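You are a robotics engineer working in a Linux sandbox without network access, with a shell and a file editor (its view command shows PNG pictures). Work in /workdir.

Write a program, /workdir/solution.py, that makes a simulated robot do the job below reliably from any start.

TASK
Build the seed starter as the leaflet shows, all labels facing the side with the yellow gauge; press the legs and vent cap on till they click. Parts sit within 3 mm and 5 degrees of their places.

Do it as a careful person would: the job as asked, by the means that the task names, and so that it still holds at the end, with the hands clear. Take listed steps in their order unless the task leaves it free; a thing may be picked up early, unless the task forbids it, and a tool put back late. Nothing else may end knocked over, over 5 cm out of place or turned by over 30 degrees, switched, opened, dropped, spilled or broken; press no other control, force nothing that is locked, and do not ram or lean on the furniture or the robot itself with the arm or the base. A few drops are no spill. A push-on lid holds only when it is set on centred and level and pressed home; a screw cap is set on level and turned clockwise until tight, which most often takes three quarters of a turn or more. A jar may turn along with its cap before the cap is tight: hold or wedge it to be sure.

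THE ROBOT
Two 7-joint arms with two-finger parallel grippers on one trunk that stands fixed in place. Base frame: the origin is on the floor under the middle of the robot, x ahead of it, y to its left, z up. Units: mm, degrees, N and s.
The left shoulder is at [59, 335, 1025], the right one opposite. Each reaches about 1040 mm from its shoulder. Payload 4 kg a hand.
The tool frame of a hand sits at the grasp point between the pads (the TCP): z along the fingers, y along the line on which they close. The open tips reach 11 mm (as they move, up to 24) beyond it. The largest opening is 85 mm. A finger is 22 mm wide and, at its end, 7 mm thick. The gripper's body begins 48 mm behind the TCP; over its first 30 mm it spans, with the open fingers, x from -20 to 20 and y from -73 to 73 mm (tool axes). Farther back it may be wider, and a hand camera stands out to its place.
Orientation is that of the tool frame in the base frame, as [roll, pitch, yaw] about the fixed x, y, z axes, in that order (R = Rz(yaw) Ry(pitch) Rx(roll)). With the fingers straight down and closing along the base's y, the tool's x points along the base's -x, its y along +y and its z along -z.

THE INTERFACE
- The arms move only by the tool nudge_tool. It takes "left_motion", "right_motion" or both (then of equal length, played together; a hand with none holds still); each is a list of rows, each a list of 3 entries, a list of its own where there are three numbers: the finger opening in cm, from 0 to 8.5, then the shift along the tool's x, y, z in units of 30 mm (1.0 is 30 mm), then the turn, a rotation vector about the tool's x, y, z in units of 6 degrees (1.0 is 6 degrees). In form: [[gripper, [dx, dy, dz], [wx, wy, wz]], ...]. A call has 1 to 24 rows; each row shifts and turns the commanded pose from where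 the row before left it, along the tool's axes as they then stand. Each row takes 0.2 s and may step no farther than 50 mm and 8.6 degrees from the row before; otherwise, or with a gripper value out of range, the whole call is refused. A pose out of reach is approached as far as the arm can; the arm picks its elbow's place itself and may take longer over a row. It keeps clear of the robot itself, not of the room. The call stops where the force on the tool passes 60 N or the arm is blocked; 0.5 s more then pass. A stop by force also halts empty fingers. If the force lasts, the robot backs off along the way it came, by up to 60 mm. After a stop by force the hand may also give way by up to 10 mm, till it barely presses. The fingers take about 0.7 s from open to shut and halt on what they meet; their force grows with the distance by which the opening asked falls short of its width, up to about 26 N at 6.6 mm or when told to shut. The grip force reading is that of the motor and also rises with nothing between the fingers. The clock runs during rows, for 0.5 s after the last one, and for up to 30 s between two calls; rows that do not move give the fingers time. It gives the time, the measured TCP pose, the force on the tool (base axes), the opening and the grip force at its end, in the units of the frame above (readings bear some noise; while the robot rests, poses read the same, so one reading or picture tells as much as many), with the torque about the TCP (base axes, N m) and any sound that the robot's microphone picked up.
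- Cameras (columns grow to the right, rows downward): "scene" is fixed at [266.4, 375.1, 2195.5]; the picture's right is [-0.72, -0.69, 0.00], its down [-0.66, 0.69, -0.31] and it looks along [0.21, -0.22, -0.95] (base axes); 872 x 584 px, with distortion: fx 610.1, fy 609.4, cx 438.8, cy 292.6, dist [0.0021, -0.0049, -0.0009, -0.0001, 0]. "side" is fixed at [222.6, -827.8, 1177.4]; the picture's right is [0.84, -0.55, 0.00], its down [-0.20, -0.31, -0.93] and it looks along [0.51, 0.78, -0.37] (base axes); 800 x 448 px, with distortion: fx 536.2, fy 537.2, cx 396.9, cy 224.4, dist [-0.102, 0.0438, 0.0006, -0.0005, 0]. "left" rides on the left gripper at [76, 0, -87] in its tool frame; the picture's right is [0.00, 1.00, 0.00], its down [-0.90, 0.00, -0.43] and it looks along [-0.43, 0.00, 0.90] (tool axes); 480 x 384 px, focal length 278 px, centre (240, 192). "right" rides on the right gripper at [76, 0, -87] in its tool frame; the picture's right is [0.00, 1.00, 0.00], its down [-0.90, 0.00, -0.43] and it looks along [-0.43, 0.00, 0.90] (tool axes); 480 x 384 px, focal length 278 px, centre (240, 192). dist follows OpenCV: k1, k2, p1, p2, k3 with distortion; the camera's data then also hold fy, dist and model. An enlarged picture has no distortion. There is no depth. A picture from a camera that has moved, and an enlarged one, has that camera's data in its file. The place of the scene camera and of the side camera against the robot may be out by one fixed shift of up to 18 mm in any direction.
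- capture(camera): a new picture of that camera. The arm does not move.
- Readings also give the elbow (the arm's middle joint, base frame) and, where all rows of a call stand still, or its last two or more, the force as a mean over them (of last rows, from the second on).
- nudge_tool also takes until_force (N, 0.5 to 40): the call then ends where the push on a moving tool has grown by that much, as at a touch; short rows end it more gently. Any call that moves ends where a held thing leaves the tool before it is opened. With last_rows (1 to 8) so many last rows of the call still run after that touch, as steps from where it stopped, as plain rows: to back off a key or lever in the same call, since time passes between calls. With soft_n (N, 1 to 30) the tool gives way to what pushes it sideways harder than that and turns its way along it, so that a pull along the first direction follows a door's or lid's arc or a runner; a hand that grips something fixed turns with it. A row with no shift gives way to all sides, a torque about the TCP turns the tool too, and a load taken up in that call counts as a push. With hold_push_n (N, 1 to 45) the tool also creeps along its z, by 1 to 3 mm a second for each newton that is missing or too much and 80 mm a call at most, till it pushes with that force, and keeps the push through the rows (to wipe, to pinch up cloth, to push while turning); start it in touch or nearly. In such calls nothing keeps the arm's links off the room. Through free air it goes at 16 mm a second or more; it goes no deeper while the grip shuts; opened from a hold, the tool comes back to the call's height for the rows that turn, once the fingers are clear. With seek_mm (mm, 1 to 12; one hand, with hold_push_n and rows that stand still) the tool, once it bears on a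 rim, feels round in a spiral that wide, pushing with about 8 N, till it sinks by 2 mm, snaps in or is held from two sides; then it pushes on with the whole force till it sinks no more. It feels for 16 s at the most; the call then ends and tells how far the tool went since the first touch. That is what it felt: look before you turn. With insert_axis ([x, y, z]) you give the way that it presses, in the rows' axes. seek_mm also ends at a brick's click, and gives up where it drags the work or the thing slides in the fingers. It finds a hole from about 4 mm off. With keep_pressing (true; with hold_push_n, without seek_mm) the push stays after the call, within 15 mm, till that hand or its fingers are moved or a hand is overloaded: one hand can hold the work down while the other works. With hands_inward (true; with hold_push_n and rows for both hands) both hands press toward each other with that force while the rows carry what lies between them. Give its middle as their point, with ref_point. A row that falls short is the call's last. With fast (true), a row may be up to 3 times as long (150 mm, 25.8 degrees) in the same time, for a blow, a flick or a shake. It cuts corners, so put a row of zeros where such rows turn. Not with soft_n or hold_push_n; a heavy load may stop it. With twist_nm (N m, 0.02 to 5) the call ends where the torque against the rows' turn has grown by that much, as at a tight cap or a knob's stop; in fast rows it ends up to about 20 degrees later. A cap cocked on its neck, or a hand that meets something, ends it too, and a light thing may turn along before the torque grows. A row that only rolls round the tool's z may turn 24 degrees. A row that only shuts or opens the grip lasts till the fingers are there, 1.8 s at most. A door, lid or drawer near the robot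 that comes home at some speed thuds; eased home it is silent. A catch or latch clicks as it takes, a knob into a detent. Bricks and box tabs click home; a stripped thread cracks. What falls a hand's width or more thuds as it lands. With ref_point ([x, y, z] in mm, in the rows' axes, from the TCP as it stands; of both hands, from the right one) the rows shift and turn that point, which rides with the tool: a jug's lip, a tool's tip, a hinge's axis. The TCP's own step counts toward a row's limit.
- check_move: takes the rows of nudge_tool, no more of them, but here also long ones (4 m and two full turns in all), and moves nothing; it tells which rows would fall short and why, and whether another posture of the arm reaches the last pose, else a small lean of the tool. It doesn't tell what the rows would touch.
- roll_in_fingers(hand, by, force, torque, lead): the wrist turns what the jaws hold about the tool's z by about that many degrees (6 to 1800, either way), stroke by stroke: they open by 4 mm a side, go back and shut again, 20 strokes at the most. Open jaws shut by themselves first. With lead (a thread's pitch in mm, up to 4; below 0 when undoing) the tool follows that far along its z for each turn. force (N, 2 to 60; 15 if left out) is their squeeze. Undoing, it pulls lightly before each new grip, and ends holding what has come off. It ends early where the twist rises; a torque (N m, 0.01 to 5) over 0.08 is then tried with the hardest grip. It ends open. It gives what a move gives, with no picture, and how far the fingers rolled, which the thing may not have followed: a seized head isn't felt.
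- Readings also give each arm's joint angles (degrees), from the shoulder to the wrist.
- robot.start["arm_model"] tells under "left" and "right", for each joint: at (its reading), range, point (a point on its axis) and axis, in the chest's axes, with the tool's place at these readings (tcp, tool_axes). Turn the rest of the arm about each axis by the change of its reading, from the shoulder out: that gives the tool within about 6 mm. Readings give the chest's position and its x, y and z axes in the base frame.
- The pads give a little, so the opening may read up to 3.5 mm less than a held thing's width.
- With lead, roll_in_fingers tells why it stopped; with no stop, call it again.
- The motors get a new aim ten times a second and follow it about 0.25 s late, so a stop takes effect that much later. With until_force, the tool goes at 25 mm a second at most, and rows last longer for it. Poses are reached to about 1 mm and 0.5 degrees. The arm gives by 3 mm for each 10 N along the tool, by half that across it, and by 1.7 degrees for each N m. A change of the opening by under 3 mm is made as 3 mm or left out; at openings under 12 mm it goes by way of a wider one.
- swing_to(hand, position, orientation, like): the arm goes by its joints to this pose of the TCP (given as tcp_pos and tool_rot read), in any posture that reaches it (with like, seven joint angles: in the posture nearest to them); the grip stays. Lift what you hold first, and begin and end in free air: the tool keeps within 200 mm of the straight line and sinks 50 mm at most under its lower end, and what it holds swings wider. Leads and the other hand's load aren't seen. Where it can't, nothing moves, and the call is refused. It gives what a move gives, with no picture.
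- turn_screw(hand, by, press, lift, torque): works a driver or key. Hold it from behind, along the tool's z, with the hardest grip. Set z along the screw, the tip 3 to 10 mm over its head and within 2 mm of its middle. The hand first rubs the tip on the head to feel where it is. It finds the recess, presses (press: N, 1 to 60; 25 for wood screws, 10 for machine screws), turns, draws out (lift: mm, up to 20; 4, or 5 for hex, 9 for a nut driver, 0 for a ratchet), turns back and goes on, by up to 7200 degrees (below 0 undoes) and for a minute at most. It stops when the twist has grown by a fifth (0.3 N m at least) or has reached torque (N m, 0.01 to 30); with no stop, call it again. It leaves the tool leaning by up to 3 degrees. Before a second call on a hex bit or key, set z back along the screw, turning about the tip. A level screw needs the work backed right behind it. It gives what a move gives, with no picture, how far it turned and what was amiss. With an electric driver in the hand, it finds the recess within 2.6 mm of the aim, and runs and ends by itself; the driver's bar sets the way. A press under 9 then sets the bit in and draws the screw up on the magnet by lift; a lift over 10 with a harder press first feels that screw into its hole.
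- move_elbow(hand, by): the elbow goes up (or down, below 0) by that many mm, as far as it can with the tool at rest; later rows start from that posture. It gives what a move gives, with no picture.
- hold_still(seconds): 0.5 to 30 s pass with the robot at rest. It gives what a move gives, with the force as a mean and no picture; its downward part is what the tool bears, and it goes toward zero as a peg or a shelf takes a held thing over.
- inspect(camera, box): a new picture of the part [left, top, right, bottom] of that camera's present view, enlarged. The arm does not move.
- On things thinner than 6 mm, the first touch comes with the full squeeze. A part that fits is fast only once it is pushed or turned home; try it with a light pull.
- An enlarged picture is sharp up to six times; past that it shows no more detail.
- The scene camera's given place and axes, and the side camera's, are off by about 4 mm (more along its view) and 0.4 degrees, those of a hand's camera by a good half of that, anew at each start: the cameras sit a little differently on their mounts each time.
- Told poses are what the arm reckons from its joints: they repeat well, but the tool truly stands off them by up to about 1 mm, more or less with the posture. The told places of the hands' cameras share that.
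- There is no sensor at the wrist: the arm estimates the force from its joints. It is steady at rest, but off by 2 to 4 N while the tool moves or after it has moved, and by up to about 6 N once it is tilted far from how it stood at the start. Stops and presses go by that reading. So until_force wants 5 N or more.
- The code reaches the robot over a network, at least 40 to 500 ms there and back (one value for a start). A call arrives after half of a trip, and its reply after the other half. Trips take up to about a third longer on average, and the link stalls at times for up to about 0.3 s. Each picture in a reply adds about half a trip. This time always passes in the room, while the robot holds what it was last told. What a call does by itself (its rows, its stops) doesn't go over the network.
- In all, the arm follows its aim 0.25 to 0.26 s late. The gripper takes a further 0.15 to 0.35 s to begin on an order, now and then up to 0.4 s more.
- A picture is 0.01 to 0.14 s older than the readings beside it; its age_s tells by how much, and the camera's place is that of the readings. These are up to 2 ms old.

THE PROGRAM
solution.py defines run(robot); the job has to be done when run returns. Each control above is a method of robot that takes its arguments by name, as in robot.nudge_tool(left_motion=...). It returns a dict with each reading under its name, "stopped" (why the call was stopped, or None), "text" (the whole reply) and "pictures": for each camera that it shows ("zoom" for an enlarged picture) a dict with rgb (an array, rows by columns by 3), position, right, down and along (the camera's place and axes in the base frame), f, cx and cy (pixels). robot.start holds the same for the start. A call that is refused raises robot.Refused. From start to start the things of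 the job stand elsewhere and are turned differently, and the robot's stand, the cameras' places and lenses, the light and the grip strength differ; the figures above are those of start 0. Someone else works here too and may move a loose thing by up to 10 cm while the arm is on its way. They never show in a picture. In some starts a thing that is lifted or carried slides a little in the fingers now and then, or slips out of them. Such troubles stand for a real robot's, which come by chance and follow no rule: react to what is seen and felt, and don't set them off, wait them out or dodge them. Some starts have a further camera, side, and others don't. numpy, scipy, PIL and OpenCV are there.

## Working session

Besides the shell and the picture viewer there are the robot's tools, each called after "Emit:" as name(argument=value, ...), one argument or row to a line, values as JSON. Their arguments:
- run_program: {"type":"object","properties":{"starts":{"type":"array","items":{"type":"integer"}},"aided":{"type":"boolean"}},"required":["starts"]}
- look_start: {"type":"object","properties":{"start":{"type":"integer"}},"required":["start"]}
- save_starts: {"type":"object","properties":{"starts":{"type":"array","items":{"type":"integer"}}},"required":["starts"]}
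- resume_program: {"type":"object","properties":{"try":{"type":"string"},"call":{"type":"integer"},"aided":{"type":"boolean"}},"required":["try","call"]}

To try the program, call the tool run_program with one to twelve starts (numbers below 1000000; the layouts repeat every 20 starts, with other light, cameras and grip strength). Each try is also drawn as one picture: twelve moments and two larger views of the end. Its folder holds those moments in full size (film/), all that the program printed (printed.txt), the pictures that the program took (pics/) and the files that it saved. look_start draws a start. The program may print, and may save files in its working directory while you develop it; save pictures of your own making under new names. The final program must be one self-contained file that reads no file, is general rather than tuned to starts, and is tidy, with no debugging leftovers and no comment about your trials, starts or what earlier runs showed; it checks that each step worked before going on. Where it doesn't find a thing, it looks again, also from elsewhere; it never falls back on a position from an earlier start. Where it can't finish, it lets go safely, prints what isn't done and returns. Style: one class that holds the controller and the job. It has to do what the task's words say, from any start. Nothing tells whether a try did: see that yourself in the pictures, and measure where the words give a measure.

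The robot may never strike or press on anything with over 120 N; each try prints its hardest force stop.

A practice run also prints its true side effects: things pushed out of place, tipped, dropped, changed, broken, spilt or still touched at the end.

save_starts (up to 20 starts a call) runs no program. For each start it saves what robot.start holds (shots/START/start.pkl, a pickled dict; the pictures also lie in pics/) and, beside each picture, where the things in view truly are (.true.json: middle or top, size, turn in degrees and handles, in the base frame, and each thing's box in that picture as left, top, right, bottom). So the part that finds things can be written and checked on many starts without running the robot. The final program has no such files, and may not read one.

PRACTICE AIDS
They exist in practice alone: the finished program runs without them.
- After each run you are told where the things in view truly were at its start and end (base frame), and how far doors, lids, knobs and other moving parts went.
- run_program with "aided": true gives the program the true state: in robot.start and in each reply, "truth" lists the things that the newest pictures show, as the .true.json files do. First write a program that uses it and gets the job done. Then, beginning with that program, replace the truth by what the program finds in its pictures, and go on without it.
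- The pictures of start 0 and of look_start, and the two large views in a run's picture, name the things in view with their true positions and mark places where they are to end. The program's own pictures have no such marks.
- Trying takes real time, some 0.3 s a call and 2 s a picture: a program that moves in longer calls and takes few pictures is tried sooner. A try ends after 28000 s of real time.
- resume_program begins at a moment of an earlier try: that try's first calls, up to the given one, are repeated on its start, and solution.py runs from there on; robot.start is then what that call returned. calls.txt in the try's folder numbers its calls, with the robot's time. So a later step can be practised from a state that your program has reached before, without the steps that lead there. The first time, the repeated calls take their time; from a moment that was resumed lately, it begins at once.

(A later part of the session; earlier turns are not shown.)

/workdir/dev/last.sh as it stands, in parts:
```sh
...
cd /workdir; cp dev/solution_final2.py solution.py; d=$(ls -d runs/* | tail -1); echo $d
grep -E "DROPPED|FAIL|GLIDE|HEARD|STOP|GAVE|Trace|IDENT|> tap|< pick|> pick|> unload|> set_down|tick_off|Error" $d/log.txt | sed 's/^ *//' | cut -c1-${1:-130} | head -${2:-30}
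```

Emit:
run_program(
  starts=[0,1,4,5,8,10,12,14,15,16,17,19],
  aided=true,
)

```text
start 0: the program ran to its end; ended at 1946 s after 792 calls; force stops 0; side effects: none; picture: runs/046_start0/film.png
truly, at the start (base frame, mm): pot deck middle [852.0, -336.0, 758.0], turned -76.0 degrees; sown pot middle [555.0, 393.0, 770.0], turned -118.0 degrees; sown pot middle [624.0, 282.0, 770.0], turned -137.0 degrees; sown pot middle [557.0, 174.0, 770.0], turned 71.0 degrees; sown pot middle [609.0, 546.0, 770.0], turned 13.0 degrees; sown pot middle [882.0, 163.0, 770.0], turned -60.0 degrees; sown pot middle [553.0, 16.0, 770.0], turned -151.0 degrees; red pot label middle [635.0, -314.0, 786.0], turned -94.0 degrees; yellow pot label middle [644.0, -200.0, 786.0], turned -94.0 degrees; blue pot label middle [638.0, -276.0, 786.0], turned -94.0 degrees; red pot label middle [641.0, -238.0, 786.0], turned -94.0 degrees; yellow pot label middle [632.0, -352.0, 786.0], turned -94.0 degrees; blue pot label middle [630.0, -390.0, 786.0], turned -94.0 degrees; humidity dome middle [911.0, 409.0, 794.0], turned 16.0 degrees; deck leg middle [694.0, -224.0, 748.0], turned 94.0 degrees; deck leg middle [557.0, -69.0, 748.0], turned 34.0 degrees
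truly, at the end (base frame, mm): pot deck middle [716.0, 19.0, 791.0], turned -90.0 degrees; sown pot middle [679.0, 18.0, 774.0], turned 90.0 degrees; sown pot middle [679.0, 78.0, 774.0], turned 90.0 degrees; sown pot middle [751.0, -42.0, 774.0], turned 90.0 degrees; sown pot middle [679.0, -42.0, 774.0], turned -90.0 degrees; sown pot middle [751.0, 18.0, 774.0], turned -90.0 degrees; sown pot middle [751.0, 78.0, 774.0], turned -90.0 degrees; red pot label middle [680.0, 79.0, 812.0], turned 90.0 degrees; yellow pot label middle [751.0, 18.0, 812.0], turned 90.0 degrees; blue pot label middle [751.0, -42.0, 812.0], turned -90.0 degrees; red pot label middle [751.0, 78.0, 812.0], turned -90.0 degrees; yellow pot label middle [679.0, 19.0, 812.0], turned -90.0 degrees; blue pot label middle [680.0, -41.0, 812.0], turned 90.0 degrees; humidity dome middle [716.0, 19.0, 845.0], turned -90.0 degrees; deck leg middle [765.0, 120.0, 769.0], turned 75.0 degrees; deck leg middle [765.0, -84.0, 769.0], turned -1.0 degrees

start 1: the program ran to its end; ended at 1391 s after 662 calls; force stops 0; side effects: none; picture: runs/046_start1/film.png
truly, at the start (base frame, mm): pot deck middle [735.0, -441.0, 760.0], turned 91.0 degrees; sown pot middle [475.0, 158.0, 770.0], turned 88.0 degrees; sown pot middle [582.0, 444.0, 770.0], turned 90.0 degrees; sown pot middle [569.0, 203.0, 770.0], turned -1.0 degrees; sown pot middle [462.0, 319.0, 770.0], turned -11.0 degrees; sown pot middle [543.0, 315.0, 770.0], turned -102.0 degrees; sown pot middle [775.0, 68.0, 770.0], turned 97.0 degrees; red pot label middle [571.0, -405.0, 786.0], turned -96.0 degrees; yellow pot label middle [583.0, -292.0, 786.0], turned -96.0 degrees; blue pot label middle [575.0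, -367.0, 786.0], turned -96.0 degrees; red pot label middle [579.0, -329.0, 786.0], turned -96.0 degrees; yellow pot label middle [567.0, -443.0, 786.0], turned -96.0 degrees; blue pot label middle [563.0, -481.0, 786.0], turned -96.0 degrees; humidity dome middle [801.0, 295.0, 794.0], turned -151.0 degrees; deck leg middle [490.0, -462.0, 748.0], turned -79.0 degrees; deck leg middle [528.0, -230.0, 748.0], turned -22.0 degrees
truly, at the end (base frame, mm): pot deck middle [616.0, -31.0, 791.0], turned -90.0 degrees; sown pot middle [652.0, -91.0, 774.0], turned 90.0 degrees; sown pot middle [580.0, -91.0, 774.0], turned -90.0 degrees; sown pot middle [652.0, -30.0, 774.0], turned -90.0 degrees; sown pot middle [580.0, -30.0, 774.0], turned -90.0 degrees; sown pot middle [580.0, 30.0, 774.0], turned -90.0 degrees; sown pot middle [652.0, 30.0, 774.0], turned 90.0 degrees; red pot label middle [580.0, 29.0, 812.0], turned -90.0 degrees; yellow pot label middle [652.0, -30.0, 812.0], turned -90.0 degrees; blue pot label middle [651.0, -91.0, 812.0], turned -90.0 degrees; red pot label middle [652.0, 29.0, 812.0], turned -90.0 degrees; yellow pot label middle [580.0, -31.0, 812.0], turned 90.0 degrees; blue pot label middle [580.0, -91.0, 812.0], turned -89.0 degrees; humidity dome middle [617.0, -30.0, 845.0], turned -89.0 degrees; deck leg middle [566.0, -132.0, 769.0], turned -1.0 degrees; deck leg middle [666.0, -132.0, 769.0], turned 0.0 degrees

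start 4: the program ran to its end; ended at 1366 s after 651 calls; force stops 0; side effects: none; picture: runs/046_start4/film.png
truly, at the start (base frame, mm): pot deck middle [703.0, -221.0, 760.0], turned 103.0 degrees; sown pot middle [448.0, 363.0, 770.0], turned -171.0 degrees; sown pot middle [588.0, 356.0, 770.0], turned -9.0 degrees; sown pot middle [457.0, 89.0, 770.0], turned 2.0 degrees; sown pot middle [471.0, 527.0, 770.0], turned -15.0 degrees; sown pot middle [492.0, 450.0, 770.0], turned -170.0 degrees; sown pot middle [599.0, 667.0, 770.0], turned -3.0 degrees; red pot label middle [527.0, -227.0, 786.0], turned -95.0 degrees; yellow pot label middle [536.0, -113.0, 786.0], turned -95.0 degrees; blue pot label middle [530.0, -189.0, 786.0], turned -95.0 degrees; red pot label middle [533.0, -151.0, 786.0], turned -95.0 degrees; yellow pot label middle [524.0, -265.0, 786.0], turned -95.0 degrees; blue pot label middle [521.0, -302.0, 786.0], turned -95.0 degrees; humidity dome middle [717.0, 397.0, 794.0], turned -86.0 degrees; deck leg middle [815.0, -18.0, 748.0], turned -25.0 degrees; deck leg middle [498.0, -381.0, 748.0], turned 95.0 degrees
truly, at the end (base frame, mm): pot deck middle [616.0, 121.0, 791.0], turned -90.0 degrees; sown pot middle [651.0, 61.0, 774.0], turned 90.0 degrees; sown pot middle [652.0, 180.0, 774.0], turned -90.0 degrees; sown pot middle [652.0, 120.0, 774.0], turned -90.0 degrees; sown pot middle [580.0, 121.0, 774.0], turned -90.0 degrees; sown pot middle [580.0, 182.0, 774.0], turned 90.0 degrees; sown pot middle [580.0, 61.0, 774.0], turned -90.0 degrees; red pot label middle [580.0, 181.0, 812.0], turned -90.0 degrees; yellow pot label middle [652.0, 120.0, 812.0], turned -90.0 degrees; blue pot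 label middle [651.0, 61.0, 812.0], turned -90.0 degrees; red pot label middle [652.0, 181.0, 812.0], turned 90.0 degrees; yellow pot label middle [580.0, 120.0, 812.0], turned -90.0 degrees; blue pot label middle [580.0, 61.0, 812.0], turned 90.0 degrees; humidity dome middle [617.0, 120.0, 845.0], turned -90.0 degrees; deck leg middle [666.0, 18.0, 769.0], turned 14.0 degrees; deck leg middle [567.0, 222.0, 769.0], turned 1.0 degrees

start 5: the program ran to its end; ended at 1718 s after 796 calls; force stops 0; side effects: none; picture: runs/046_start5/film.png
truly, at the start (base frame, mm): pot deck middle [682.0, -401.0, 759.0], turned -112.0 degrees; sown pot middle [443.0, 415.0, 770.0], turned -162.0 degrees; sown pot middle [420.0, 186.0, 770.0], turned 24.0 degrees; sown pot middle [408.0, 72.0, 770.0], turned 90.0 degrees; sown pot middle [642.0, 489.0, 770.0], turned 11.0 degrees; sown pot middle [415.0, 282.0, 770.0], turned -64.0 degrees; sown pot middle [509.0, 211.0, 770.0], turned -55.0 degrees; red pot label middle [477.0, -317.0, 786.0], turned -88.0 degrees; yellow pot label middle [473.0, -203.0, 786.0], turned -88.0 degrees; blue pot label middle [476.0, -279.0, 786.0], turned -88.0 degrees; red pot label middle [474.0, -241.0, 786.0], turned -88.0 degrees; yellow pot label middle [479.0, -355.0, 786.0], turned -88.0 degrees; blue pot label middle [480.0, -393.0, 786.0], turned -88.0 degrees; humidity dome middle [645.0, 282.0, 794.0], turned -90.0 degrees; deck leg middle [453.0, -527.0, 748.0], turned -44.0 degrees; deck leg middle [389.0, -213.0, 748.0], turned 19.0 degrees
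truly, at the end (base frame, mm): pot deck middle [566.0, -30.0, 791.0], turned -90.0 degrees; sown pot middle [531.0, -29.0, 774.0], turned 90.0 degrees; sown pot middle [602.0, -89.0, 774.0], turned 90.0 degrees; sown pot middle [603.0, 30.0, 774.0], turned 89.0 degrees; sown pot middle [530.0, -90.0, 774.0], turned -90.0 degrees; sown pot middle [530.0, 31.0, 774.0], turned -90.0 degrees; sown pot middle [602.0, -30.0, 774.0], turned -91.0 degrees; red pot label middle [529.0, 31.0, 812.0], turned -91.0 degrees; yellow pot label middle [603.0, -30.0, 812.0], turned -91.0 degrees; blue pot label middle [603.0, -89.0, 812.0], turned -91.0 degrees; red pot label middle [602.0, 30.0, 812.0], turned -91.0 degrees; yellow pot label middle [564.0, 47.0, 791.0], turned 2.0 degrees; blue pot label middle [479.0, -398.0, 786.0], turned -88.0 degrees; humidity dome middle [645.0, 282.0, 794.0], turned -90.0 degrees; deck leg middle [516.0, -132.0, 769.0], turned 42.0 degrees; deck leg middle [616.0, -132.0, 769.0], turned 15.0 degrees
Failed in finding a yellow label that can be taken. Not in place: yellow label, blue label, dome, cap.

start 8: the program ran to its end; ended at 1651 s after 683 calls; force stops 0; side effects: none; picture: runs/046_start8/film.png
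truly, at the start (base frame, mm): pot deck middle [721.0, -329.0, 759.0], turned 104.0 degrees; sown pot middle [430.0, 541.0, 770.0], turned -156.0 degrees; sown pot middle [644.0, 277.0, 770.0], turned -155.0 degrees; sown pot middle [471.0, 280.0, 770.0], turned 167.0 degrees; sown pot middle [733.0, 294.0, 770.0], turned -32.0 degrees; sown pot middle [452.0, 409.0, 770.0], turned -12.0 degrees; sown pot middle [737.0, 162.0, 770.0], turned 72.0 degrees; red pot label middle [496.0, -261.0, 786.0], turned -90.0 degrees; yellow pot label middle [496.0, -147.0, 786.0], turned -90.0 degrees; blue pot label middle [496.0, -223.0, 786.0], turned -90.0 degrees; red pot label middle [496.0, -185.0, 786.0], turned -90.0 degrees; yellow pot label middle [496.0, -299.0, 786.0], turned -90.0 degrees; blue pot label middle [496.0, -337.0, 786.0], turned -90.0 degrees; humidity dome middle [614.0, 497.0, 794.0], turned -106.0 degrees; deck leg middle [408.0, 123.0, 748.0], turned 164.0 degrees; deck leg middle [538.0, -278.0, 748.0], turned 56.0 degrees
truly, at the end (base frame, mm): pot deck middle [566.0, 69.0, 791.0], turned -90.0 degrees; sown pot middle [530.0, 9.0, 774.0], turned 90.0 degrees; sown pot middle [602.0, 69.0, 774.0], turned 90.0 degrees; sown pot middle [602.0, 9.0, 774.0], turned 90.0 degrees; sown pot middle [530.0, 129.0, 774.0], turned -90.0 degrees; sown pot middle [530.0, 69.0, 774.0], turned -90.0 degrees; sown pot middle [602.0, 129.0, 774.0], turned 90.0 degrees; red pot label middle [530.0, 130.0, 812.0], turned -90.0 degrees; yellow pot label middle [602.0, 68.0, 812.0], turned -90.0 degrees; blue pot label middle [602.0, 8.0, 812.0], turned -90.0 degrees; red pot label middle [603.0, 129.0, 812.0], turned -90.0 degrees; yellow pot label middle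 [531.0, 69.0, 812.0], turned 90.0 degrees; blue pot label middle [531.0, 8.0, 812.0], turned 90.0 degrees; humidity dome middle [567.0, 69.0, 845.0], turned -90.0 degrees; deck leg middle [616.0, -33.0, 769.0], turned -119.0 degrees; deck leg middle [516.0, 171.0, 769.0], turned -45.0 degrees

start 10: the program ran to its end; ended at 4061 s after 1741 calls; force stops 0; side effects: none; picture: runs/046_start10/film.png
truly, at the start (base frame, mm): pot deck middle [751.0, -347.0, 756.0], turned -25.0 degrees; sown pot middle [410.0, 427.0, 770.0], turned -72.0 degrees; sown pot middle [547.0, 345.0, 770.0], turned -137.0 degrees; sown pot middle [396.0, 81.0, 770.0], turned 173.0 degrees; sown pot middle [526.0, 496.0, 770.0], turned 57.0 degrees; sown pot middle [421.0, 225.0, 770.0], turned 25.0 degrees; sown pot middle [512.0, 217.0, 770.0], turned -93.0 degrees; red pot label middle [497.0, -357.0, 786.0], turned -88.0 degrees; yellow pot label middle [492.0, -244.0, 786.0], turned -88.0 degrees; blue pot label middle [495.0, -320.0, 786.0], turned -88.0 degrees; red pot label middle [494.0, -282.0, 786.0], turned -88.0 degrees; yellow pot label middle [498.0, -395.0, 786.0], turned -88.0 degrees; blue pot label middle [500.0, -433.0, 786.0], turned -88.0 degrees; humidity dome middle [731.0, 382.0, 794.0], turned -171.0 degrees; deck leg middle [403.0, 9.0, 748.0], turned -75.0 degrees; deck leg middle [475.0, -163.0, 748.0], turned -145.0 degrees
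truly, at the end (base frame, mm): pot deck middle [567.0, 22.0, 791.0], turned 90.0 degrees; sown pot middle [530.0, 21.0, 774.0], turned -90.0 degrees; sown pot middle [530.0, 82.0, 774.0], turned 90.0 degrees; sown pot middle [602.0, 21.0, 774.0], turned 90.0 degrees; sown pot middle [530.0, -39.0, 774.0], turned -90.0 degrees; sown pot middle [602.0, -38.0, 774.0], turned -90.0 degrees; sown pot middle [602.0, 81.0, 774.0], turned -90.0 degrees; red pot label middle [530.0, 82.0, 812.0], turned -90.0 degrees; yellow pot label middle [602.0, 20.0, 812.0], turned -90.0 degrees; blue pot label middle [601.0, -39.0, 812.0], turned -90.0 degrees; red pot label middle [602.0, 81.0, 812.0], turned -90.0 degrees; yellow pot label middle [530.0, 21.0, 812.0], turned 90.0 degrees; blue pot label middle [530.0, -38.0, 812.0], turned -90.0 degrees; humidity dome middle [567.0, 22.0, 845.0], turned 90.0 degrees; deck leg middle [616.0, 123.0, 769.0], turned 1.0 degrees; deck leg middle [516.0, -81.0, 769.0], turned -12.0 degrees
Failed in finding a cap that can be taken. Not in place: cap.

start 12: the program ran to its end; ended at 1528 s after 687 calls; force stops 0; side effects: none; picture: runs/046_start12/film.png
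truly, at the start (base frame, mm): pot deck middle [862.0, -175.0, 760.0], turned -86.0 degrees; sown pot middle [556.0, 519.0, 770.0], turned 129.0 degrees; sown pot middle [555.0, 432.0, 770.0], turned -82.0 degrees; sown pot middle [562.0, 300.0, 770.0], turned -28.0 degrees; sown pot middle [642.0, 532.0, 770.0], turned -110.0 degrees; sown pot middle [644.0, 443.0, 770.0], turned -55.0 degrees; sown pot middle [658.0, 352.0, 770.0], turned -84.0 degrees; red pot label middle [642.0, -169.0, 786.0], turned -98.0 degrees; yellow pot label middle [657.0, -56.0, 786.0], turned -98.0 degrees; blue pot label middle [647.0, -132.0, 786.0], turned -98.0 degrees; red pot label middle [652.0, -94.0, 786.0], turned -98.0 degrees; yellow pot label middle [636.0, -207.0, 786.0], turned -98.0 degrees; blue pot label middle [631.0, -245.0, 786.0], turned -98.0 degrees; humidity dome middle [784.0, 476.0, 794.0], turned -91.0 degrees; deck leg middle [733.0, -388.0, 748.0], turned -19.0 degrees; deck leg middle [542.0, -61.0, 748.0], turned -40.0 degrees
truly, at the end (base frame, mm): pot deck middle [717.0, 119.0, 791.0], turned -90.0 degrees; sown pot middle [681.0, 119.0, 774.0], turned 90.0 degrees; sown pot middle [681.0, 179.0, 774.0], turned 90.0 degrees; sown pot middle [753.0, 119.0, 774.0], turned 90.0 degrees; sown pot middle [681.0, 58.0, 774.0], turned 90.0 degrees; sown pot middle [753.0, 59.0, 774.0], turned -90.0 degrees; sown pot middle [752.0, 180.0, 774.0], turned -90.0 degrees; red pot label middle [751.0, 180.0, 812.0], turned -90.0 degrees; yellow pot label middle [752.0, 119.0, 812.0], turned -90.0 degrees; blue pot label middle [753.0, 58.0, 812.0], turned -90.0 degrees; red pot label middle [745.0, 222.0, 794.0], turned 95.0 degrees; yellow pot label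 middle [635.0, -207.0, 786.0], turned -98.0 degrees; blue pot label middle [630.0, -245.0, 786.0], turned -98.0 degrees; humidity dome middle [784.0, 476.0, 794.0], turned -91.0 degrees; deck leg middle [666.0, 222.0, 769.0], turned 1.0 degrees; deck leg middle [766.0, 222.0, 769.0], turned 1.0 degrees
Failed in finding a red label that can be taken. Not in place: red label, yellow label, blue label, dome, cap.

start 14: the program ran to its end; ended at 2033 s after 1026 calls; force stops 0; side effects: none; picture: runs/046_start14/film.png
truly, at the start (base frame, mm): pot deck middle [773.0, -480.0, 760.0], turned -77.0 degrees; sown pot middle [580.0, 378.0, 770.0], turned 83.0 degrees; sown pot middle [497.0, 33.0, 770.0], turned 42.0 degrees; sown pot middle [520.0, 132.0, 770.0], turned -179.0 degrees; sown pot middle [598.0, 126.0, 770.0], turned -162.0 degrees; sown pot middle [559.0, 218.0, 770.0], turned -110.0 degrees; sown pot middle [833.0, 66.0, 770.0], turned -125.0 degrees; red pot label middle [603.0, -438.0, 786.0], turned -93.0 degrees; yellow pot label middle [610.0, -324.0, 786.0], turned -93.0 degrees; blue pot label middle [605.0, -400.0, 786.0], turned -93.0 degrees; red pot label middle [608.0, -362.0, 786.0], turned -93.0 degrees; yellow pot label middle [601.0, -476.0, 786.0], turned -93.0 degrees; blue pot label middle [599.0, -513.0, 786.0], turned -93.0 degrees; humidity dome middle [779.0, 275.0, 794.0], turned -53.0 degrees; deck leg middle [813.0, -63.0, 748.0], turned -160.0 degrees; deck leg middle [500.0, -236.0, 748.0], turned 4.0 degrees
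truly, at the end (base frame, mm): pot deck middle [664.0, -78.0, 791.0], turned 90.0 degrees; sown pot middle [627.0, -138.0, 774.0], turned -90.0 degrees; sown pot middle [699.0, -78.0, 774.0], turned 90.0 degrees; sown pot middle [699.0, -138.0, 774.0], turned -90.0 degrees; sown pot middle [699.0, -18.0, 774.0], turned -90.0 degrees; sown pot middle [627.0, -18.0, 774.0], turned -90.0 degrees; sown pot middle [629.0, -78.0, 774.0], turned -90.0 degrees; red pot label middle [628.0, -77.0, 812.0], turned -90.0 degrees; yellow pot label middle [700.0, -78.0, 812.0], turned -90.0 degrees; blue pot label middle [627.0, -17.0, 812.0], turned -90.0 degrees; red pot label middle [700.0, -18.0, 812.0], turned -90.0 degrees; yellow pot label middle [549.0, -99.0, 741.0], turned -170.0 degrees; blue pot label middle [698.0, -138.0, 812.0], turned -90.0 degrees; humidity dome middle [779.0, 275.0, 794.0], turned -53.0 degrees; deck leg middle [613.0, -181.0, 769.0], turned 15.0 degrees; deck leg middle [713.0, -181.0, 769.0], turned -2.0 degrees
Failed in finding a yellow label that can be taken. Not in place: yellow label, blue label, dome, cap.

start 15: the program ran to its end; ended at 1725 s after 771 calls; force stops 0; side effects: none; picture: runs/046_start15/film.png
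truly, at the start (base frame, mm): pot deck middle [817.0, -300.0, 759.0], turned 48.0 degrees; sown pot middle [706.0, 454.0, 770.0], turned -96.0 degrees; sown pot middle [557.0, 134.0, 770.0], turned -91.0 degrees; sown pot middle [563.0, 385.0, 770.0], turned -94.0 degrees; sown pot middle [675.0, 549.0, 770.0], turned -38.0 degrees; sown pot middle [686.0, 343.0, 770.0], turned 141.0 degrees; sown pot middle [635.0, 261.0, 770.0], turned -19.0 degrees; red pot label middle [646.0, -261.0, 786.0], turned -90.0 degrees; yellow pot label middle [646.0, -147.0, 786.0], turned -90.0 degrees; blue pot label middle [646.0, -223.0, 786.0], turned -90.0 degrees; red pot label middle [646.0, -185.0, 786.0], turned -90.0 degrees; yellow pot label middle [646.0, -299.0, 786.0], turned -90.0 degrees; blue pot label middle [646.0, -337.0, 786.0], turned -90.0 degrees; humidity dome middle [862.0, 374.0, 794.0], turned -83.0 degrees; deck leg middle [547.0, 23.0, 748.0], turned 61.0 degrees; deck leg middle [899.0, -73.0, 748.0], turned -43.0 degrees
truly, at the end (base frame, mm): pot deck middle [717.0, 70.0, 791.0], turned 90.0 degrees; sown pot middle [680.0, 69.0, 774.0], turned 89.0 degrees; sown pot middle [752.0, 69.0, 774.0], turned -90.0 degrees; sown pot middle [681.0, 130.0, 774.0], turned 90.0 degrees; sown pot middle [681.0, 9.0, 774.0], turned -90.0 degrees; sown pot middle [752.0, 9.0, 774.0], turned 90.0 degrees; sown pot middle [753.0, 131.0, 774.0], turned -90.0 degrees; red pot label middle [680.0, 130.0, 812.0], turned -90.0 degrees; yellow pot label middle [605.0, 11.0, 741.0], turned 7.0 degrees; blue pot label middle [751.0, 9.0, 812.0], turned -90.0 degrees; red pot label middle [753.0, 132.0, 812.0], turned -90.0 degrees; yellow pot label middle [752.0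, 68.0, 812.0], turned -90.0 degrees; blue pot label middle [644.0, -337.0, 786.0], turned -90.0 degrees; humidity dome middle [862.0, 374.0, 794.0], turned -83.0 degrees; deck leg middle [766.0, -32.0, 769.0], turned 0.0 degrees; deck leg middle [666.0, -32.0, 769.0], turned 84.0 degrees
Failed in finding a yellow label that can be taken. Not in place: yellow label, blue label, dome, cap.

start 16: the program ran to its end; ended at 1432 s after 698 calls; force stops 0; side effects: none; picture: runs/046_start16/film.png
truly, at the start (base frame, mm): pot deck middle [826.0, -340.0, 760.0], turned -81.0 degrees; sown pot middle [657.0, 402.0, 770.0], turned 17.0 degrees; sown pot middle [575.0, 345.0, 770.0], turned 169.0 degrees; sown pot middle [565.0, 257.0, 770.0], turned 136.0 degrees; sown pot middle [642.0, 507.0, 770.0], turned -13.0 degrees; sown pot middle [552.0, 442.0, 770.0], turned -30.0 degrees; sown pot middle [661.0, 280.0, 770.0], turned 106.0 degrees; red pot label middle [650.0, -231.0, 786.0], turned -96.0 degrees; yellow pot label middle [662.0, -118.0, 786.0], turned -96.0 degrees; blue pot label middle [654.0, -193.0, 786.0], turned -96.0 degrees; red pot label middle [658.0, -155.0, 786.0], turned -96.0 degrees; yellow pot label middle [646.0, -269.0, 786.0], turned -96.0 degrees; blue pot label middle [642.0, -306.0, 786.0], turned -96.0 degrees; humidity dome middle [803.0, 419.0, 794.0], turned -90.0 degrees; deck leg middle [554.0, -65.0, 748.0], turned 15.0 degrees; deck leg middle [546.0, -1.0, 748.0], turned 89.0 degrees
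truly, at the end (base frame, mm): pot deck middle [716.0, 70.0, 791.0], turned -90.0 degrees; sown pot middle [680.0, 130.0, 774.0], turned -90.0 degrees; sown pot middle [751.0, 10.0, 774.0], turned 90.0 degrees; sown pot middle [751.0, 70.0, 774.0], turned 90.0 degrees; sown pot middle [680.0, 10.0, 774.0], turned -90.0 degrees; sown pot middle [680.0, 70.0, 774.0], turned -90.0 degrees; sown pot middle [751.0, 130.0, 774.0], turned 90.0 degrees; red pot label middle [679.0, 129.0, 812.0], turned -90.0 degrees; yellow pot label middle [752.0, 70.0, 812.0], turned -90.0 degrees; blue pot label middle [751.0, 10.0, 812.0], turned -90.0 degrees; red pot label middle [751.0, 129.0, 812.0], turned 90.0 degrees; yellow pot label middle [680.0, 69.0, 812.0], turned -90.0 degrees; blue pot label middle [679.0, 10.0, 812.0], turned -90.0 degrees; humidity dome middle [717.0, 72.0, 845.0], turned -90.0 degrees; deck leg middle [766.0, 172.0, 769.0], turned 0.0 degrees; deck leg middle [766.0, -32.0, 769.0], turned -1.0 degrees

start 17: the program ran to its end; ended at 1322 s after 692 calls; force stops 0; side effects: none; picture: runs/046_start17/film.png
truly, at the start (base frame, mm): pot deck middle [616.0, -300.0, 760.0], turned -78.0 degrees; sown pot middle [525.0, 521.0, 770.0], turned 95.0 degrees; sown pot middle [419.0, 299.0, 770.0], turned -150.0 degrees; sown pot middle [351.0, 107.0, 770.0], turned 101.0 degrees; sown pot middle [577.0, 239.0, 770.0], turned -80.0 degrees; sown pot middle [409.0, 215.0, 770.0], turned -149.0 degrees; sown pot middle [715.0, 62.0, 770.0], turned 92.0 degrees; red pot label middle [458.0, -321.0, 786.0], turned -84.0 degrees; yellow pot label middle [445.0, -208.0, 786.0], turned -84.0 degrees; blue pot label middle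 [454.0, -284.0, 786.0], turned -84.0 degrees; red pot label middle [449.0, -246.0, 786.0], turned -84.0 degrees; yellow pot label middle [462.0, -359.0, 786.0], turned -84.0 degrees; blue pot label middle [466.0, -397.0, 786.0], turned -84.0 degrees; humidity dome middle [698.0, 428.0, 794.0], turned -173.0 degrees; deck leg middle [366.0, -427.0, 748.0], turned -131.0 degrees; deck leg middle [665.0, -61.0, 748.0], turned 60.0 degrees
truly, at the end (base frame, mm): pot deck middle [515.0, 20.0, 791.0], turned 90.0 degrees; sown pot middle [480.0, -39.0, 774.0], turned -89.0 degrees; sown pot middle [479.0, 21.0, 774.0], turned 91.0 degrees; sown pot middle [552.0, -39.0, 774.0], turned 90.0 degrees; sown pot middle [551.0, 81.0, 774.0], turned -90.0 degrees; sown pot middle [479.0, 81.0, 774.0], turned -89.0 degrees; sown pot middle [551.0, 21.0, 774.0], turned 90.0 degrees; red pot label middle [479.0, 80.0, 812.0], turned -89.0 degrees; yellow pot label middle [551.0, 21.0, 812.0], turned 90.0 degrees; blue pot label middle [552.0, -39.0, 812.0], turned -89.0 degrees; red pot label middle [550.0, 82.0, 812.0], turned 90.0 degrees; yellow pot label middle [480.0, 21.0, 812.0], turned -89.0 degrees; blue pot label middle [480.0, -40.0, 812.0], turned -90.0 degrees; humidity dome middle [516.0, 20.0, 845.0], turned 90.0 degrees; deck leg middle [466.0, 123.0, 769.0], turned -1.0 degrees; deck leg middle [566.0, 123.0, 769.0], turned 136.0 degrees

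start 19: the program ran to its end; ended at 1643 s after 716 calls; force stops 0; side effects: none; picture: runs/046_start19/film.png
truly, at the start (base frame, mm): pot deck middle [816.0, -246.0, 760.0], turned -97.0 degrees; sown pot middle [624.0, 444.0, 770.0], turned -126.0 degrees; sown pot middle [544.0, 569.0, 770.0], turned -120.0 degrees; sown pot middle [557.0, -25.0, 770.0], turned -157.0 degrees; sown pot middle [669.0, 321.0, 770.0], turned -53.0 degrees; sown pot middle [550.0, 254.0, 770.0], turned 77.0 degrees; sown pot middle [717.0, 587.0, 770.0], turned 13.0 degrees; red pot label middle [672.0, -239.0, 786.0], turned -93.0 degrees; yellow pot label middle [677.0, -125.0, 786.0], turned -93.0 degrees; blue pot label middle [674.0, -201.0, 786.0], turned -93.0 degrees; red pot label middle [676.0, -163.0, 786.0], turned -93.0 degrees; yellow pot label middle [671.0, -277.0, 786.0], turned -93.0 degrees; blue pot label middle [669.0, -315.0, 786.0], turned -93.0 degrees; humidity dome middle [812.0, 371.0, 794.0], turned 88.0 degrees; deck leg middle [742.0, -447.0, 748.0], turned 169.0 degrees; deck leg middle [554.0, -97.0, 748.0], turned -139.0 degrees
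truly, at the end (base frame, mm): pot deck middle [718.0, 70.0, 791.0], turned -90.0 degrees; sown pot middle [682.0, 130.0, 774.0], turned 90.0 degrees; sown pot middle [682.0, 70.0, 774.0], turned 90.0 degrees; sown pot middle [754.0, 70.0, 774.0], turned 90.0 degrees; sown pot middle [753.0, 131.0, 774.0], turned -90.0 degrees; sown pot middle [754.0, 11.0, 774.0], turned 90.0 degrees; sown pot middle [682.0, 10.0, 774.0], turned -90.0 degrees; red pot label middle [752.0, 131.0, 812.0], turned -90.0 degrees; yellow pot label middle [753.0, 70.0, 812.0], turned -90.0 degrees; blue pot label middle [754.0, 12.0, 812.0], turned 90.0 degrees; red pot label middle [599.0, 140.0, 741.0], turned 15.0 degrees; yellow pot label middle [669.0, -277.0, 786.0], turned -93.0 degrees; blue pot label middle [669.0, -315.0, 786.0], turned -92.0 degrees; humidity dome middle [812.0, 371.0, 794.0], turned 88.0 degrees; deck leg middle [767.0, -33.0, 769.0], turned -30.0 degrees; deck leg middle [667.0, 171.0, 769.0], turned -178.0 degrees
Failed in finding a red label that can be taken. Not in place: red label, yellow label, blue label, dome, cap.
```

```bash
cd /workdir; for s in 5 12 14 15 19 10; do echo "== $s"; grep -n -E "IDENT|DROPPED|FAIL|set_down|thud|not held" runs/046_start$s/log.txt | sed 's/  */ /g' | cut -c1-130 | awk -F: '{k=$2; if(k!=p) print; p=k}' | head -42; done
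```

```text
== 5
69: FAIL carrying the leg
79: IDENT leg @75 ('[540.2 -52.1 751.5 | yaw -131.4 tilt 90.3]', 1.0)
152: not held: w 0.0
153: FAIL gripping the leg
164: IDENT leg @163 ('[358.8 -467.7 748.9 | yaw -41.8 tilt 90.3]', 0.99)
283: FAIL carrying the pot
293: IDENT pot @312 ('[506.1 186.7 739.6 | yaw 45.3 tilt 0.9]', 0.81)
430: DROPPED red label 0.89 [599.3 -56.2 820.1 | yaw -0.4 tilt 0.3] @428
432: FAIL carrying the red label
435: > set_down right [472.5 -240.2 746.3 | yaw 2.2 tilt 0.0] @432 t=879
491: DROPPED blue label 0.06 [488.1 -270.7 825.2 | yaw 2.0 tilt 0.4] @485
493: FAIL carrying the blue label
503: IDENT blue label @501 ('[498.0 -302.6 742.4 | yaw -28.8 tilt 90.2]', 0.99)
513: > set_down right [565.1 -190.1 741.4 | yaw -90.0 tilt 90.0] @510 t=1014
573: DROPPED yellow label 0.57 [508.9 -202.8 812.4 | yaw 0.7 tilt 0.4] @579
575: FAIL carrying the yellow label
585: IDENT yellow label @594 ('[500.6 -266.8 742.1 | yaw 36.4 tilt 89.8]', 1.0)
598: FAIL carrying the yellow label
608: IDENT yellow label @617 ('[561.7 87.3 791.6 | yaw -87.7 tilt 89.8]', 1.0)
609: FAIL finding a yellow label that can be taken
652: IDENT yellow label @637 ('[561.9 87.2 791.3 | yaw -87.7 tilt 89.9]', 1.0)
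653: FAIL finding a yellow label that can be taken
696: IDENT yellow label @656 ('[561.6 87.2 791.0 | yaw -87.7 tilt 89.8]', 1.0)
697: FAIL finding a yellow label that can be taken
740: IDENT yellow label @676 ('[561.9 87.2 791.7 | yaw -87.7 tilt 90.1]', 1.0)
741: FAIL finding a yellow label that can be taken
784: IDENT yellow label @695 ('[561.8 87.2 791.5 | yaw -87.7 tilt 90.0]', 1.0)
785: FAIL finding a yellow label that can be taken
828: IDENT yellow label @715 ('[561.7 87.3 791.4 | yaw -87.6 tilt 89.9]', 1.0)
829: FAIL finding a yellow label that can be taken
872: IDENT yellow label @736 ('[562.0 87.1 791.1 | yaw -87.6 tilt 89.8]', 1.0)
873: FAIL finding a yellow label that can be taken
916: IDENT yellow label @756 ('[561.8 87.2 791.0 | yaw -87.6 tilt 89.8]', 1.0)
917: FAIL finding a yellow label that can be taken
960: IDENT yellow label @775 ('[562.1 87.1 791.6 | yaw -87.7 tilt 90.0]', 1.0)
961: FAIL finding a yellow label that can be taken
1004: IDENT yellow label @794 ('[561.7 87.1 791.5 | yaw -87.6 tilt 89.9]', 1.0)
1005: FAIL finding a yellow label that can be taken
== 12
356: DROPPED red label 0.95 [703.7 205.5 821.6 | yaw -0.2 tilt 0.1] @363
358: FAIL carrying the red label
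368: IDENT red label @376 ('[705.6 218.6 791.5 | yaw 5.2 tilt 86.6]', 0.99)
429: FAIL finding a red label that can be taken
472: IDENT red label @455 ('[705.4 217.3 792.1 | yaw 5.0 tilt 86.4]', 0.71)
473: FAIL finding a red label that can be taken
516: IDENT red label @478 ('[705.5 217.2 792.4 | yaw 5.0 tilt 86.3]', 0.73)
517: FAIL finding a red label that can be taken
560: IDENT red label @500 ('[705.7 218.6 792.2 | yaw 3.9 tilt 88.4]', 0.66)
561: FAIL finding a red label that can be taken
604: IDENT red label @523 ('[705.6 218.0 791.3 | yaw 4.8 tilt 86.8]', 0.78)
605: FAIL finding a red label that can be taken
648: IDENT red label @545 ('[705.4 217.3 792.2 | yaw 5.0 tilt 86.4]', 0.74)
649: FAIL finding a red label that can be taken
692: IDENT red label @570 ('[705.7 218.6 792.5 | yaw 4.0 tilt 88.2]', 0.66)
693: FAIL finding a red label that can be taken
736: IDENT red label @594 ('[705.9 218.6 792.2 | yaw 3.7 tilt 88.6]', 0.65)
737: FAIL finding a red label that can be taken
780: IDENT red label @616 ('[705.5 217.3 792.0 | yaw 5.0 tilt 86.3]', 0.74)
781: FAIL finding a red label that can be taken
824: IDENT red label @640 ('[705.7 217.9 791.7 | yaw 4.5 tilt 87.7]', 0.69)
825: FAIL finding a red label that can be taken
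868: IDENT red label @662 ('[705.8 218.8 792.6 | yaw 3.8 tilt 88.5]', 0.65)
869: FAIL finding a red label that can be taken
912: IDENT red label @685 ('[705.6 217.2 791.9 | yaw 5.1 tilt 86.3]', 0.74)
913: FAIL finding a red label that can be taken
== 14
133: > set_down right [671.5 -92.4 751.9 | yaw 150.0 tilt 90.0] @134 t=304
188: > set_down right [671.5 -92.4 751.9 | yaw 150.0 tilt 90.0] @189 t=434
430: DROPPED red label 0.67 [737.2 -163.0 819.4 | yaw -1.2 tilt 0.1] @400
432: FAIL carrying the red label
442: IDENT red label @413 ('[728.2 -123.5 806.0 | yaw 118.9 tilt 90.0]', 1.0)
477: DROPPED yellow label 0.84 [696.3 -130.0 820.4 | yaw -0.6 tilt 0.1] @459
479: FAIL carrying the yellow label
482: > set_down right [608.2 -323.4 745.9 | yaw -3.2 tilt 0.0] @462 t=984
494: FAIL finding the yellow label at its place
504: IDENT yellow label @484 ('[606.5 -319.6 740.3 | yaw -24.4 tilt 89.8]', 1.0)
514: > set_down right [605.1 200.2 741.0 | yaw 180.0 tilt 90.0] @493 t=1050
552: not held: w 0.0
553: FAIL gripping the blue label
564: IDENT blue label @554 ('[597.7 -430.6 746.2 | yaw 0.9 tilt 1.9]', 0.94)
571: IDENT blue label @563 ('[592.5 -545.9 745.9 | yaw 178.1 tilt 3.6]', 0.88)
631: FAIL seeing the yellow label on its seat
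640: IDENT yellow label @625 None
727: > set_down right [593.0 -508.2 745.9 | yaw -2.3 tilt 0.0] @689 t=1413
815: > set_down right [591.0 -508.6 745.9 | yaw -3.0 tilt 0.0] @766 t=1514
871: IDENT yellow label @810 ('[593.6 -455.7 774.6 | yaw -93.9 tilt 90.5]', 0.94)
879: > set_down right [592.9 -470.6 745.9 | yaw -3.0 tilt 0.0] @820 t=1620
939: > set_down right [600.8 -318.8 745.9 | yaw -3.0 tilt 0.0] @879 t=1700
962: HEARD thud @895
967: FAIL finding the yellow label at its place
977: IDENT yellow label @909 ('[605.8 -234.1 748.4 | yaw -93.7 tilt 88.9]', 0.91)
985: > set_down right [724.7 -279.9 748.9 | yaw 180.0 tilt 90.0] @918 t=1784
1001: IDENT yellow label @934 ('[723.8 -283.8 741.7 | yaw -179.6 tilt 90.1]', 1.0)
1017: not held: w 1.9
1018: FAIL keeping hold of the yellow label
1021: FAIL finding room
1034: IDENT yellow label @969 ('[555.2 -138.2 742.0 | yaw 99.4 tilt 89.9]', 0.95)
1035: FAIL finding a yellow label that can be taken
1077: IDENT yellow label @987 ('[555.5 -137.7 740.5 | yaw 99.5 tilt 90.5]', 0.97)
1078: FAIL finding a yellow label that can be taken
1120: IDENT yellow label @1006 ('[555.4 -137.6 741.3 | yaw 99.5 tilt 89.7]', 0.99)
1121: FAIL finding a yellow label that can be taken
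1163: IDENT yellow label @1024 ('[555.5 -137.5 742.1 | yaw 99.5 tilt 89.6]', 1.0)
1164: FAIL finding a yellow label that can be taken
== 15
106: not held: w 0.0
107: FAIL gripping the leg
118: IDENT leg @104 ('[594.1 -472.0 745.2 | yaw -170.0 tilt 89.9]', np.float64(0.93))
154: > set_down right [700.5 94.6 751.6 | yaw -90.0 tilt 90.0] @155 t=363
211: > set_down right [700.4 44.6 751.6 | yaw -90.0 tilt 90.0] @209 t=488
503: DROPPED yellow label 0.11 [616.7 -85.4 785.1 | yaw -0.2 tilt 0.1] @432
505: FAIL carrying the yellow label
515: IDENT yellow label @446 ('[609.1 -28.1 742.4 | yaw 96.7 tilt 90.0]', 1.0)
524: > set_down right [646.1 -147.2 745.6 | yaw -0.4 tilt 0.0] @457 t=981
581: DROPPED red label 0.92 [632.6 72.1 818.3 | yaw -0.3 tilt 0.1] @517
583: FAIL carrying the red label
593: IDENT red label @531 ('[639.8 83.3 743.3 | yaw -4.2 tilt 2.5]', 0.89)
634: IDENT red label @548 ('[638.0 83.0 741.7 | yaw 178.8 tilt 1.0]', 0.87)
652: FAIL finding a yellow label that can be taken
695: IDENT yellow label @586 ('[610.0 -29.0 740.5 | yaw 96.8 tilt 90.1]', 0.97)
696: FAIL finding a yellow label that can be taken
739: IDENT yellow label @603 ('[609.5 -28.8 741.3 | yaw 96.8 tilt 90.2]', 0.7)
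740: FAIL finding a yellow label that can be taken
783: IDENT yellow label @621 ('[609.8 -28.7 740.4 | yaw 96.9 tilt 89.8]', 0.99)
784: FAIL finding a yellow label that can be taken
827: IDENT yellow label @641 ('[609.8 -28.9 740.7 | yaw 96.8 tilt 90.1]', 0.86)
828: FAIL finding a yellow label that can be taken
871: IDENT yellow label @659 ('[609.5 -28.7 741.1 | yaw 96.8 tilt 90.1]', 0.71)
872: FAIL finding a yellow label that can be taken
915: IDENT yellow label @678 ('[609.8 -28.9 740.5 | yaw 96.9 tilt 89.9]', 0.98)
916: FAIL finding a yellow label that can be taken
959: IDENT yellow label @696 ('[609.9 -28.8 739.8 | yaw 96.9 tilt 89.5]', np.float64(0.84))
960: FAIL finding a yellow label that can be taken
1003: IDENT yellow label @715 ('[609.9 -28.9 740.2 | yaw 96.9 tilt 89.8]', 1.0)
1004: FAIL finding a yellow label that can be taken
1047: IDENT yellow label @733 ('[610.0 -28.8 739.9 | yaw 96.8 tilt 90.1]', 0.88)
1048: FAIL finding a yellow label that can be taken
1091: IDENT yellow label @751 ('[609.9 -28.8 741.0 | yaw 96.9 tilt 90.2]', 0.86)
1092: FAIL finding a yellow label that can be taken
1135: IDENT yellow label @769 ('[609.8 -28.7 739.7 | yaw 96.9 tilt 90.0]', 0.86)
1136: FAIL finding a yellow label that can be taken
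== 19
158: > set_down left [700.6 19.6 743.9 | yaw -90.0 tilt 0.0] @172 t=403
373: FAIL lifting the pot
384: IDENT pot @355 ('[730.5 602.3 740.8 | yaw -78.5 tilt 0.4]', 0.95)
427: DROPPED red label 0.57 [625.2 54.2 820.4 | yaw -0.6 tilt 0.2] @384
429: FAIL carrying the red label
439: IDENT red label @397 ('[609.9 101.6 740.9 | yaw 105.6 tilt 89.7]', 1.0)
466: not held: w 0.0
467: FAIL gripping the yellow label
478: IDENT yellow label @438 ('[675.5 -133.2 752.7 | yaw -1.8 tilt 31.8]', 0.96)
507: DROPPED blue label 0.95 [718.4 5.8 818.8 | yaw 0.0 tilt 0.2] @465
509: FAIL carrying the blue label
519: IDENT blue label @482 ('[712.5 7.8 805.6 | yaw 0.5 tilt 90.0]', 0.93)
545: FAIL finding a red label that can be taken
588: IDENT red label @538 ('[610.1 100.6 742.3 | yaw 105.4 tilt 90.6]', 0.73)
589: FAIL finding a red label that can be taken
632: IDENT red label @556 ('[610.1 100.7 742.4 | yaw 105.6 tilt 90.8]', 0.91)
633: FAIL finding a red label that can be taken
676: IDENT red label @573 ('[610.1 100.9 741.1 | yaw 105.6 tilt 90.2]', 0.98)
677: FAIL finding a red label that can be taken
720: IDENT red label @591 ('[610.3 101.1 741.3 | yaw 105.4 tilt 90.4]', 0.73)
721: FAIL finding a red label that can be taken
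764: IDENT red label @608 ('[610.1 100.9 741.0 | yaw 105.6 tilt 90.5]', 0.96)
765: FAIL finding a red label that can be taken
808: IDENT red label @625 ('[610.2 100.8 742.0 | yaw 105.5 tilt 90.3]', 0.82)
809: FAIL finding a red label that can be taken
852: IDENT red label @644 ('[610.1 100.5 742.0 | yaw 105.5 tilt 90.6]', 0.93)
853: FAIL finding a red label that can be taken
896: IDENT red label @662 ('[610.1 100.6 741.4 | yaw 105.6 tilt 90.2]', 0.98)
897: FAIL finding a red label that can be taken
940: IDENT red label @679 ('[610.2 100.7 741.3 | yaw 105.6 tilt 90.1]', 1.0)
941: FAIL finding a red label that can be taken
984: IDENT red label @697 ('[610.0 100.9 741.6 | yaw 105.5 tilt 90.3]', 0.96)
985: FAIL finding a red label that can be taken
1028: IDENT red label @714 ('[610.2 100.8 741.6 | yaw 105.5 tilt 90.5]', 0.73)
1029: FAIL finding a red label that can be taken
== 10
134: > set_down right [537.9 -1.6 752.4 | yaw 60.0 tilt 90.0] @135 t=328
189: > set_down left [537.9 -1.6 752.4 | yaw 60.0 tilt 90.0] @190 t=475
474: DROPPED red label 0.96 [537.2 -0.4 818.8 | yaw 0.5 tilt 0.4] @456
476: FAIL carrying the red label
479: > set_down right [495.5 -357.3 746.4 | yaw 2.3 tilt 0.0] @460 t=958
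483: FAIL carrying the red label
493: IDENT red label @474 ('[573.9 -263.9 741.6 | yaw -123.3 tilt 89.7]', 1.0)
527: DROPPED yellow label 0.02 [503.4 -384.9 825.5 | yaw 2.2 tilt 0.3] @517
528: HEARD thud @518
530: FAIL carrying the yellow label
540: IDENT yellow label @532 ('[526.3 -385.3 741.6 | yaw 63.8 tilt 89.6]', 1.0)
550: > set_down right [565.4 -220.0 741.5 | yaw 90.0 tilt 90.0] @541 t=1126
554: FAIL carrying the yellow label
564: IDENT yellow label @555 ('[567.3 -302.7 741.3 | yaw 82.5 tilt 89.9]', 1.0)
577: FAIL carrying the yellow label
587: IDENT yellow label @578 ('[569.7 -281.2 740.4 | yaw 86.4 tilt 79.4]', 0.97)
621: DROPPED blue label 0.35 [553.7 -300.0 768.0 | yaw 1.3 tilt 0.2] @621
623: FAIL carrying the blue label
633: IDENT blue label @637 ('[556.3 -268.7 749.0 | yaw 80.2 tilt 90.3]', 0.88)
638: FAIL getting the fingers round the blue label
681: IDENT blue label @663 ('[556.2 -268.8 749.2 | yaw 80.4 tilt 89.7]', 0.8)
688: > set_down right [498.1 -433.4 746.4 | yaw -177.7 tilt 0.0] @670 t=1409
764: not held: w 0.0
765: FAIL keeping hold of the cap
775: IDENT cap @748 ('[567.2 22.1 889.8 | yaw 56.8 tilt 1.1]', 1.0)
780: IDENT cap @754 None
785: IDENT cap @760 None
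825: IDENT cap @781 None
834: IDENT cap @793 None
851: IDENT cap @809 None
856: IDENT cap @820 None
866: FAIL finding a cap that can be taken
876: IDENT cap @837 ('[566.9 22.1 890.0 | yaw -154.6 tilt 1.1]', 1.0)
881: IDENT cap @843 None
888: IDENT cap @853 ('[567.1 21.9 890.4 | yaw -157.8 tilt 0.8]', 1.0)
894: IDENT cap @863 None
933: IDENT cap @885 None
942: IDENT cap @898 None
959: IDENT cap @913 None
964: IDENT cap @921 None
974: FAIL finding a cap that can be taken
984: IDENT cap @940 ('[567.1 22.1 890.2 | yaw -146.9 tilt 0.4]', 1.0)
```

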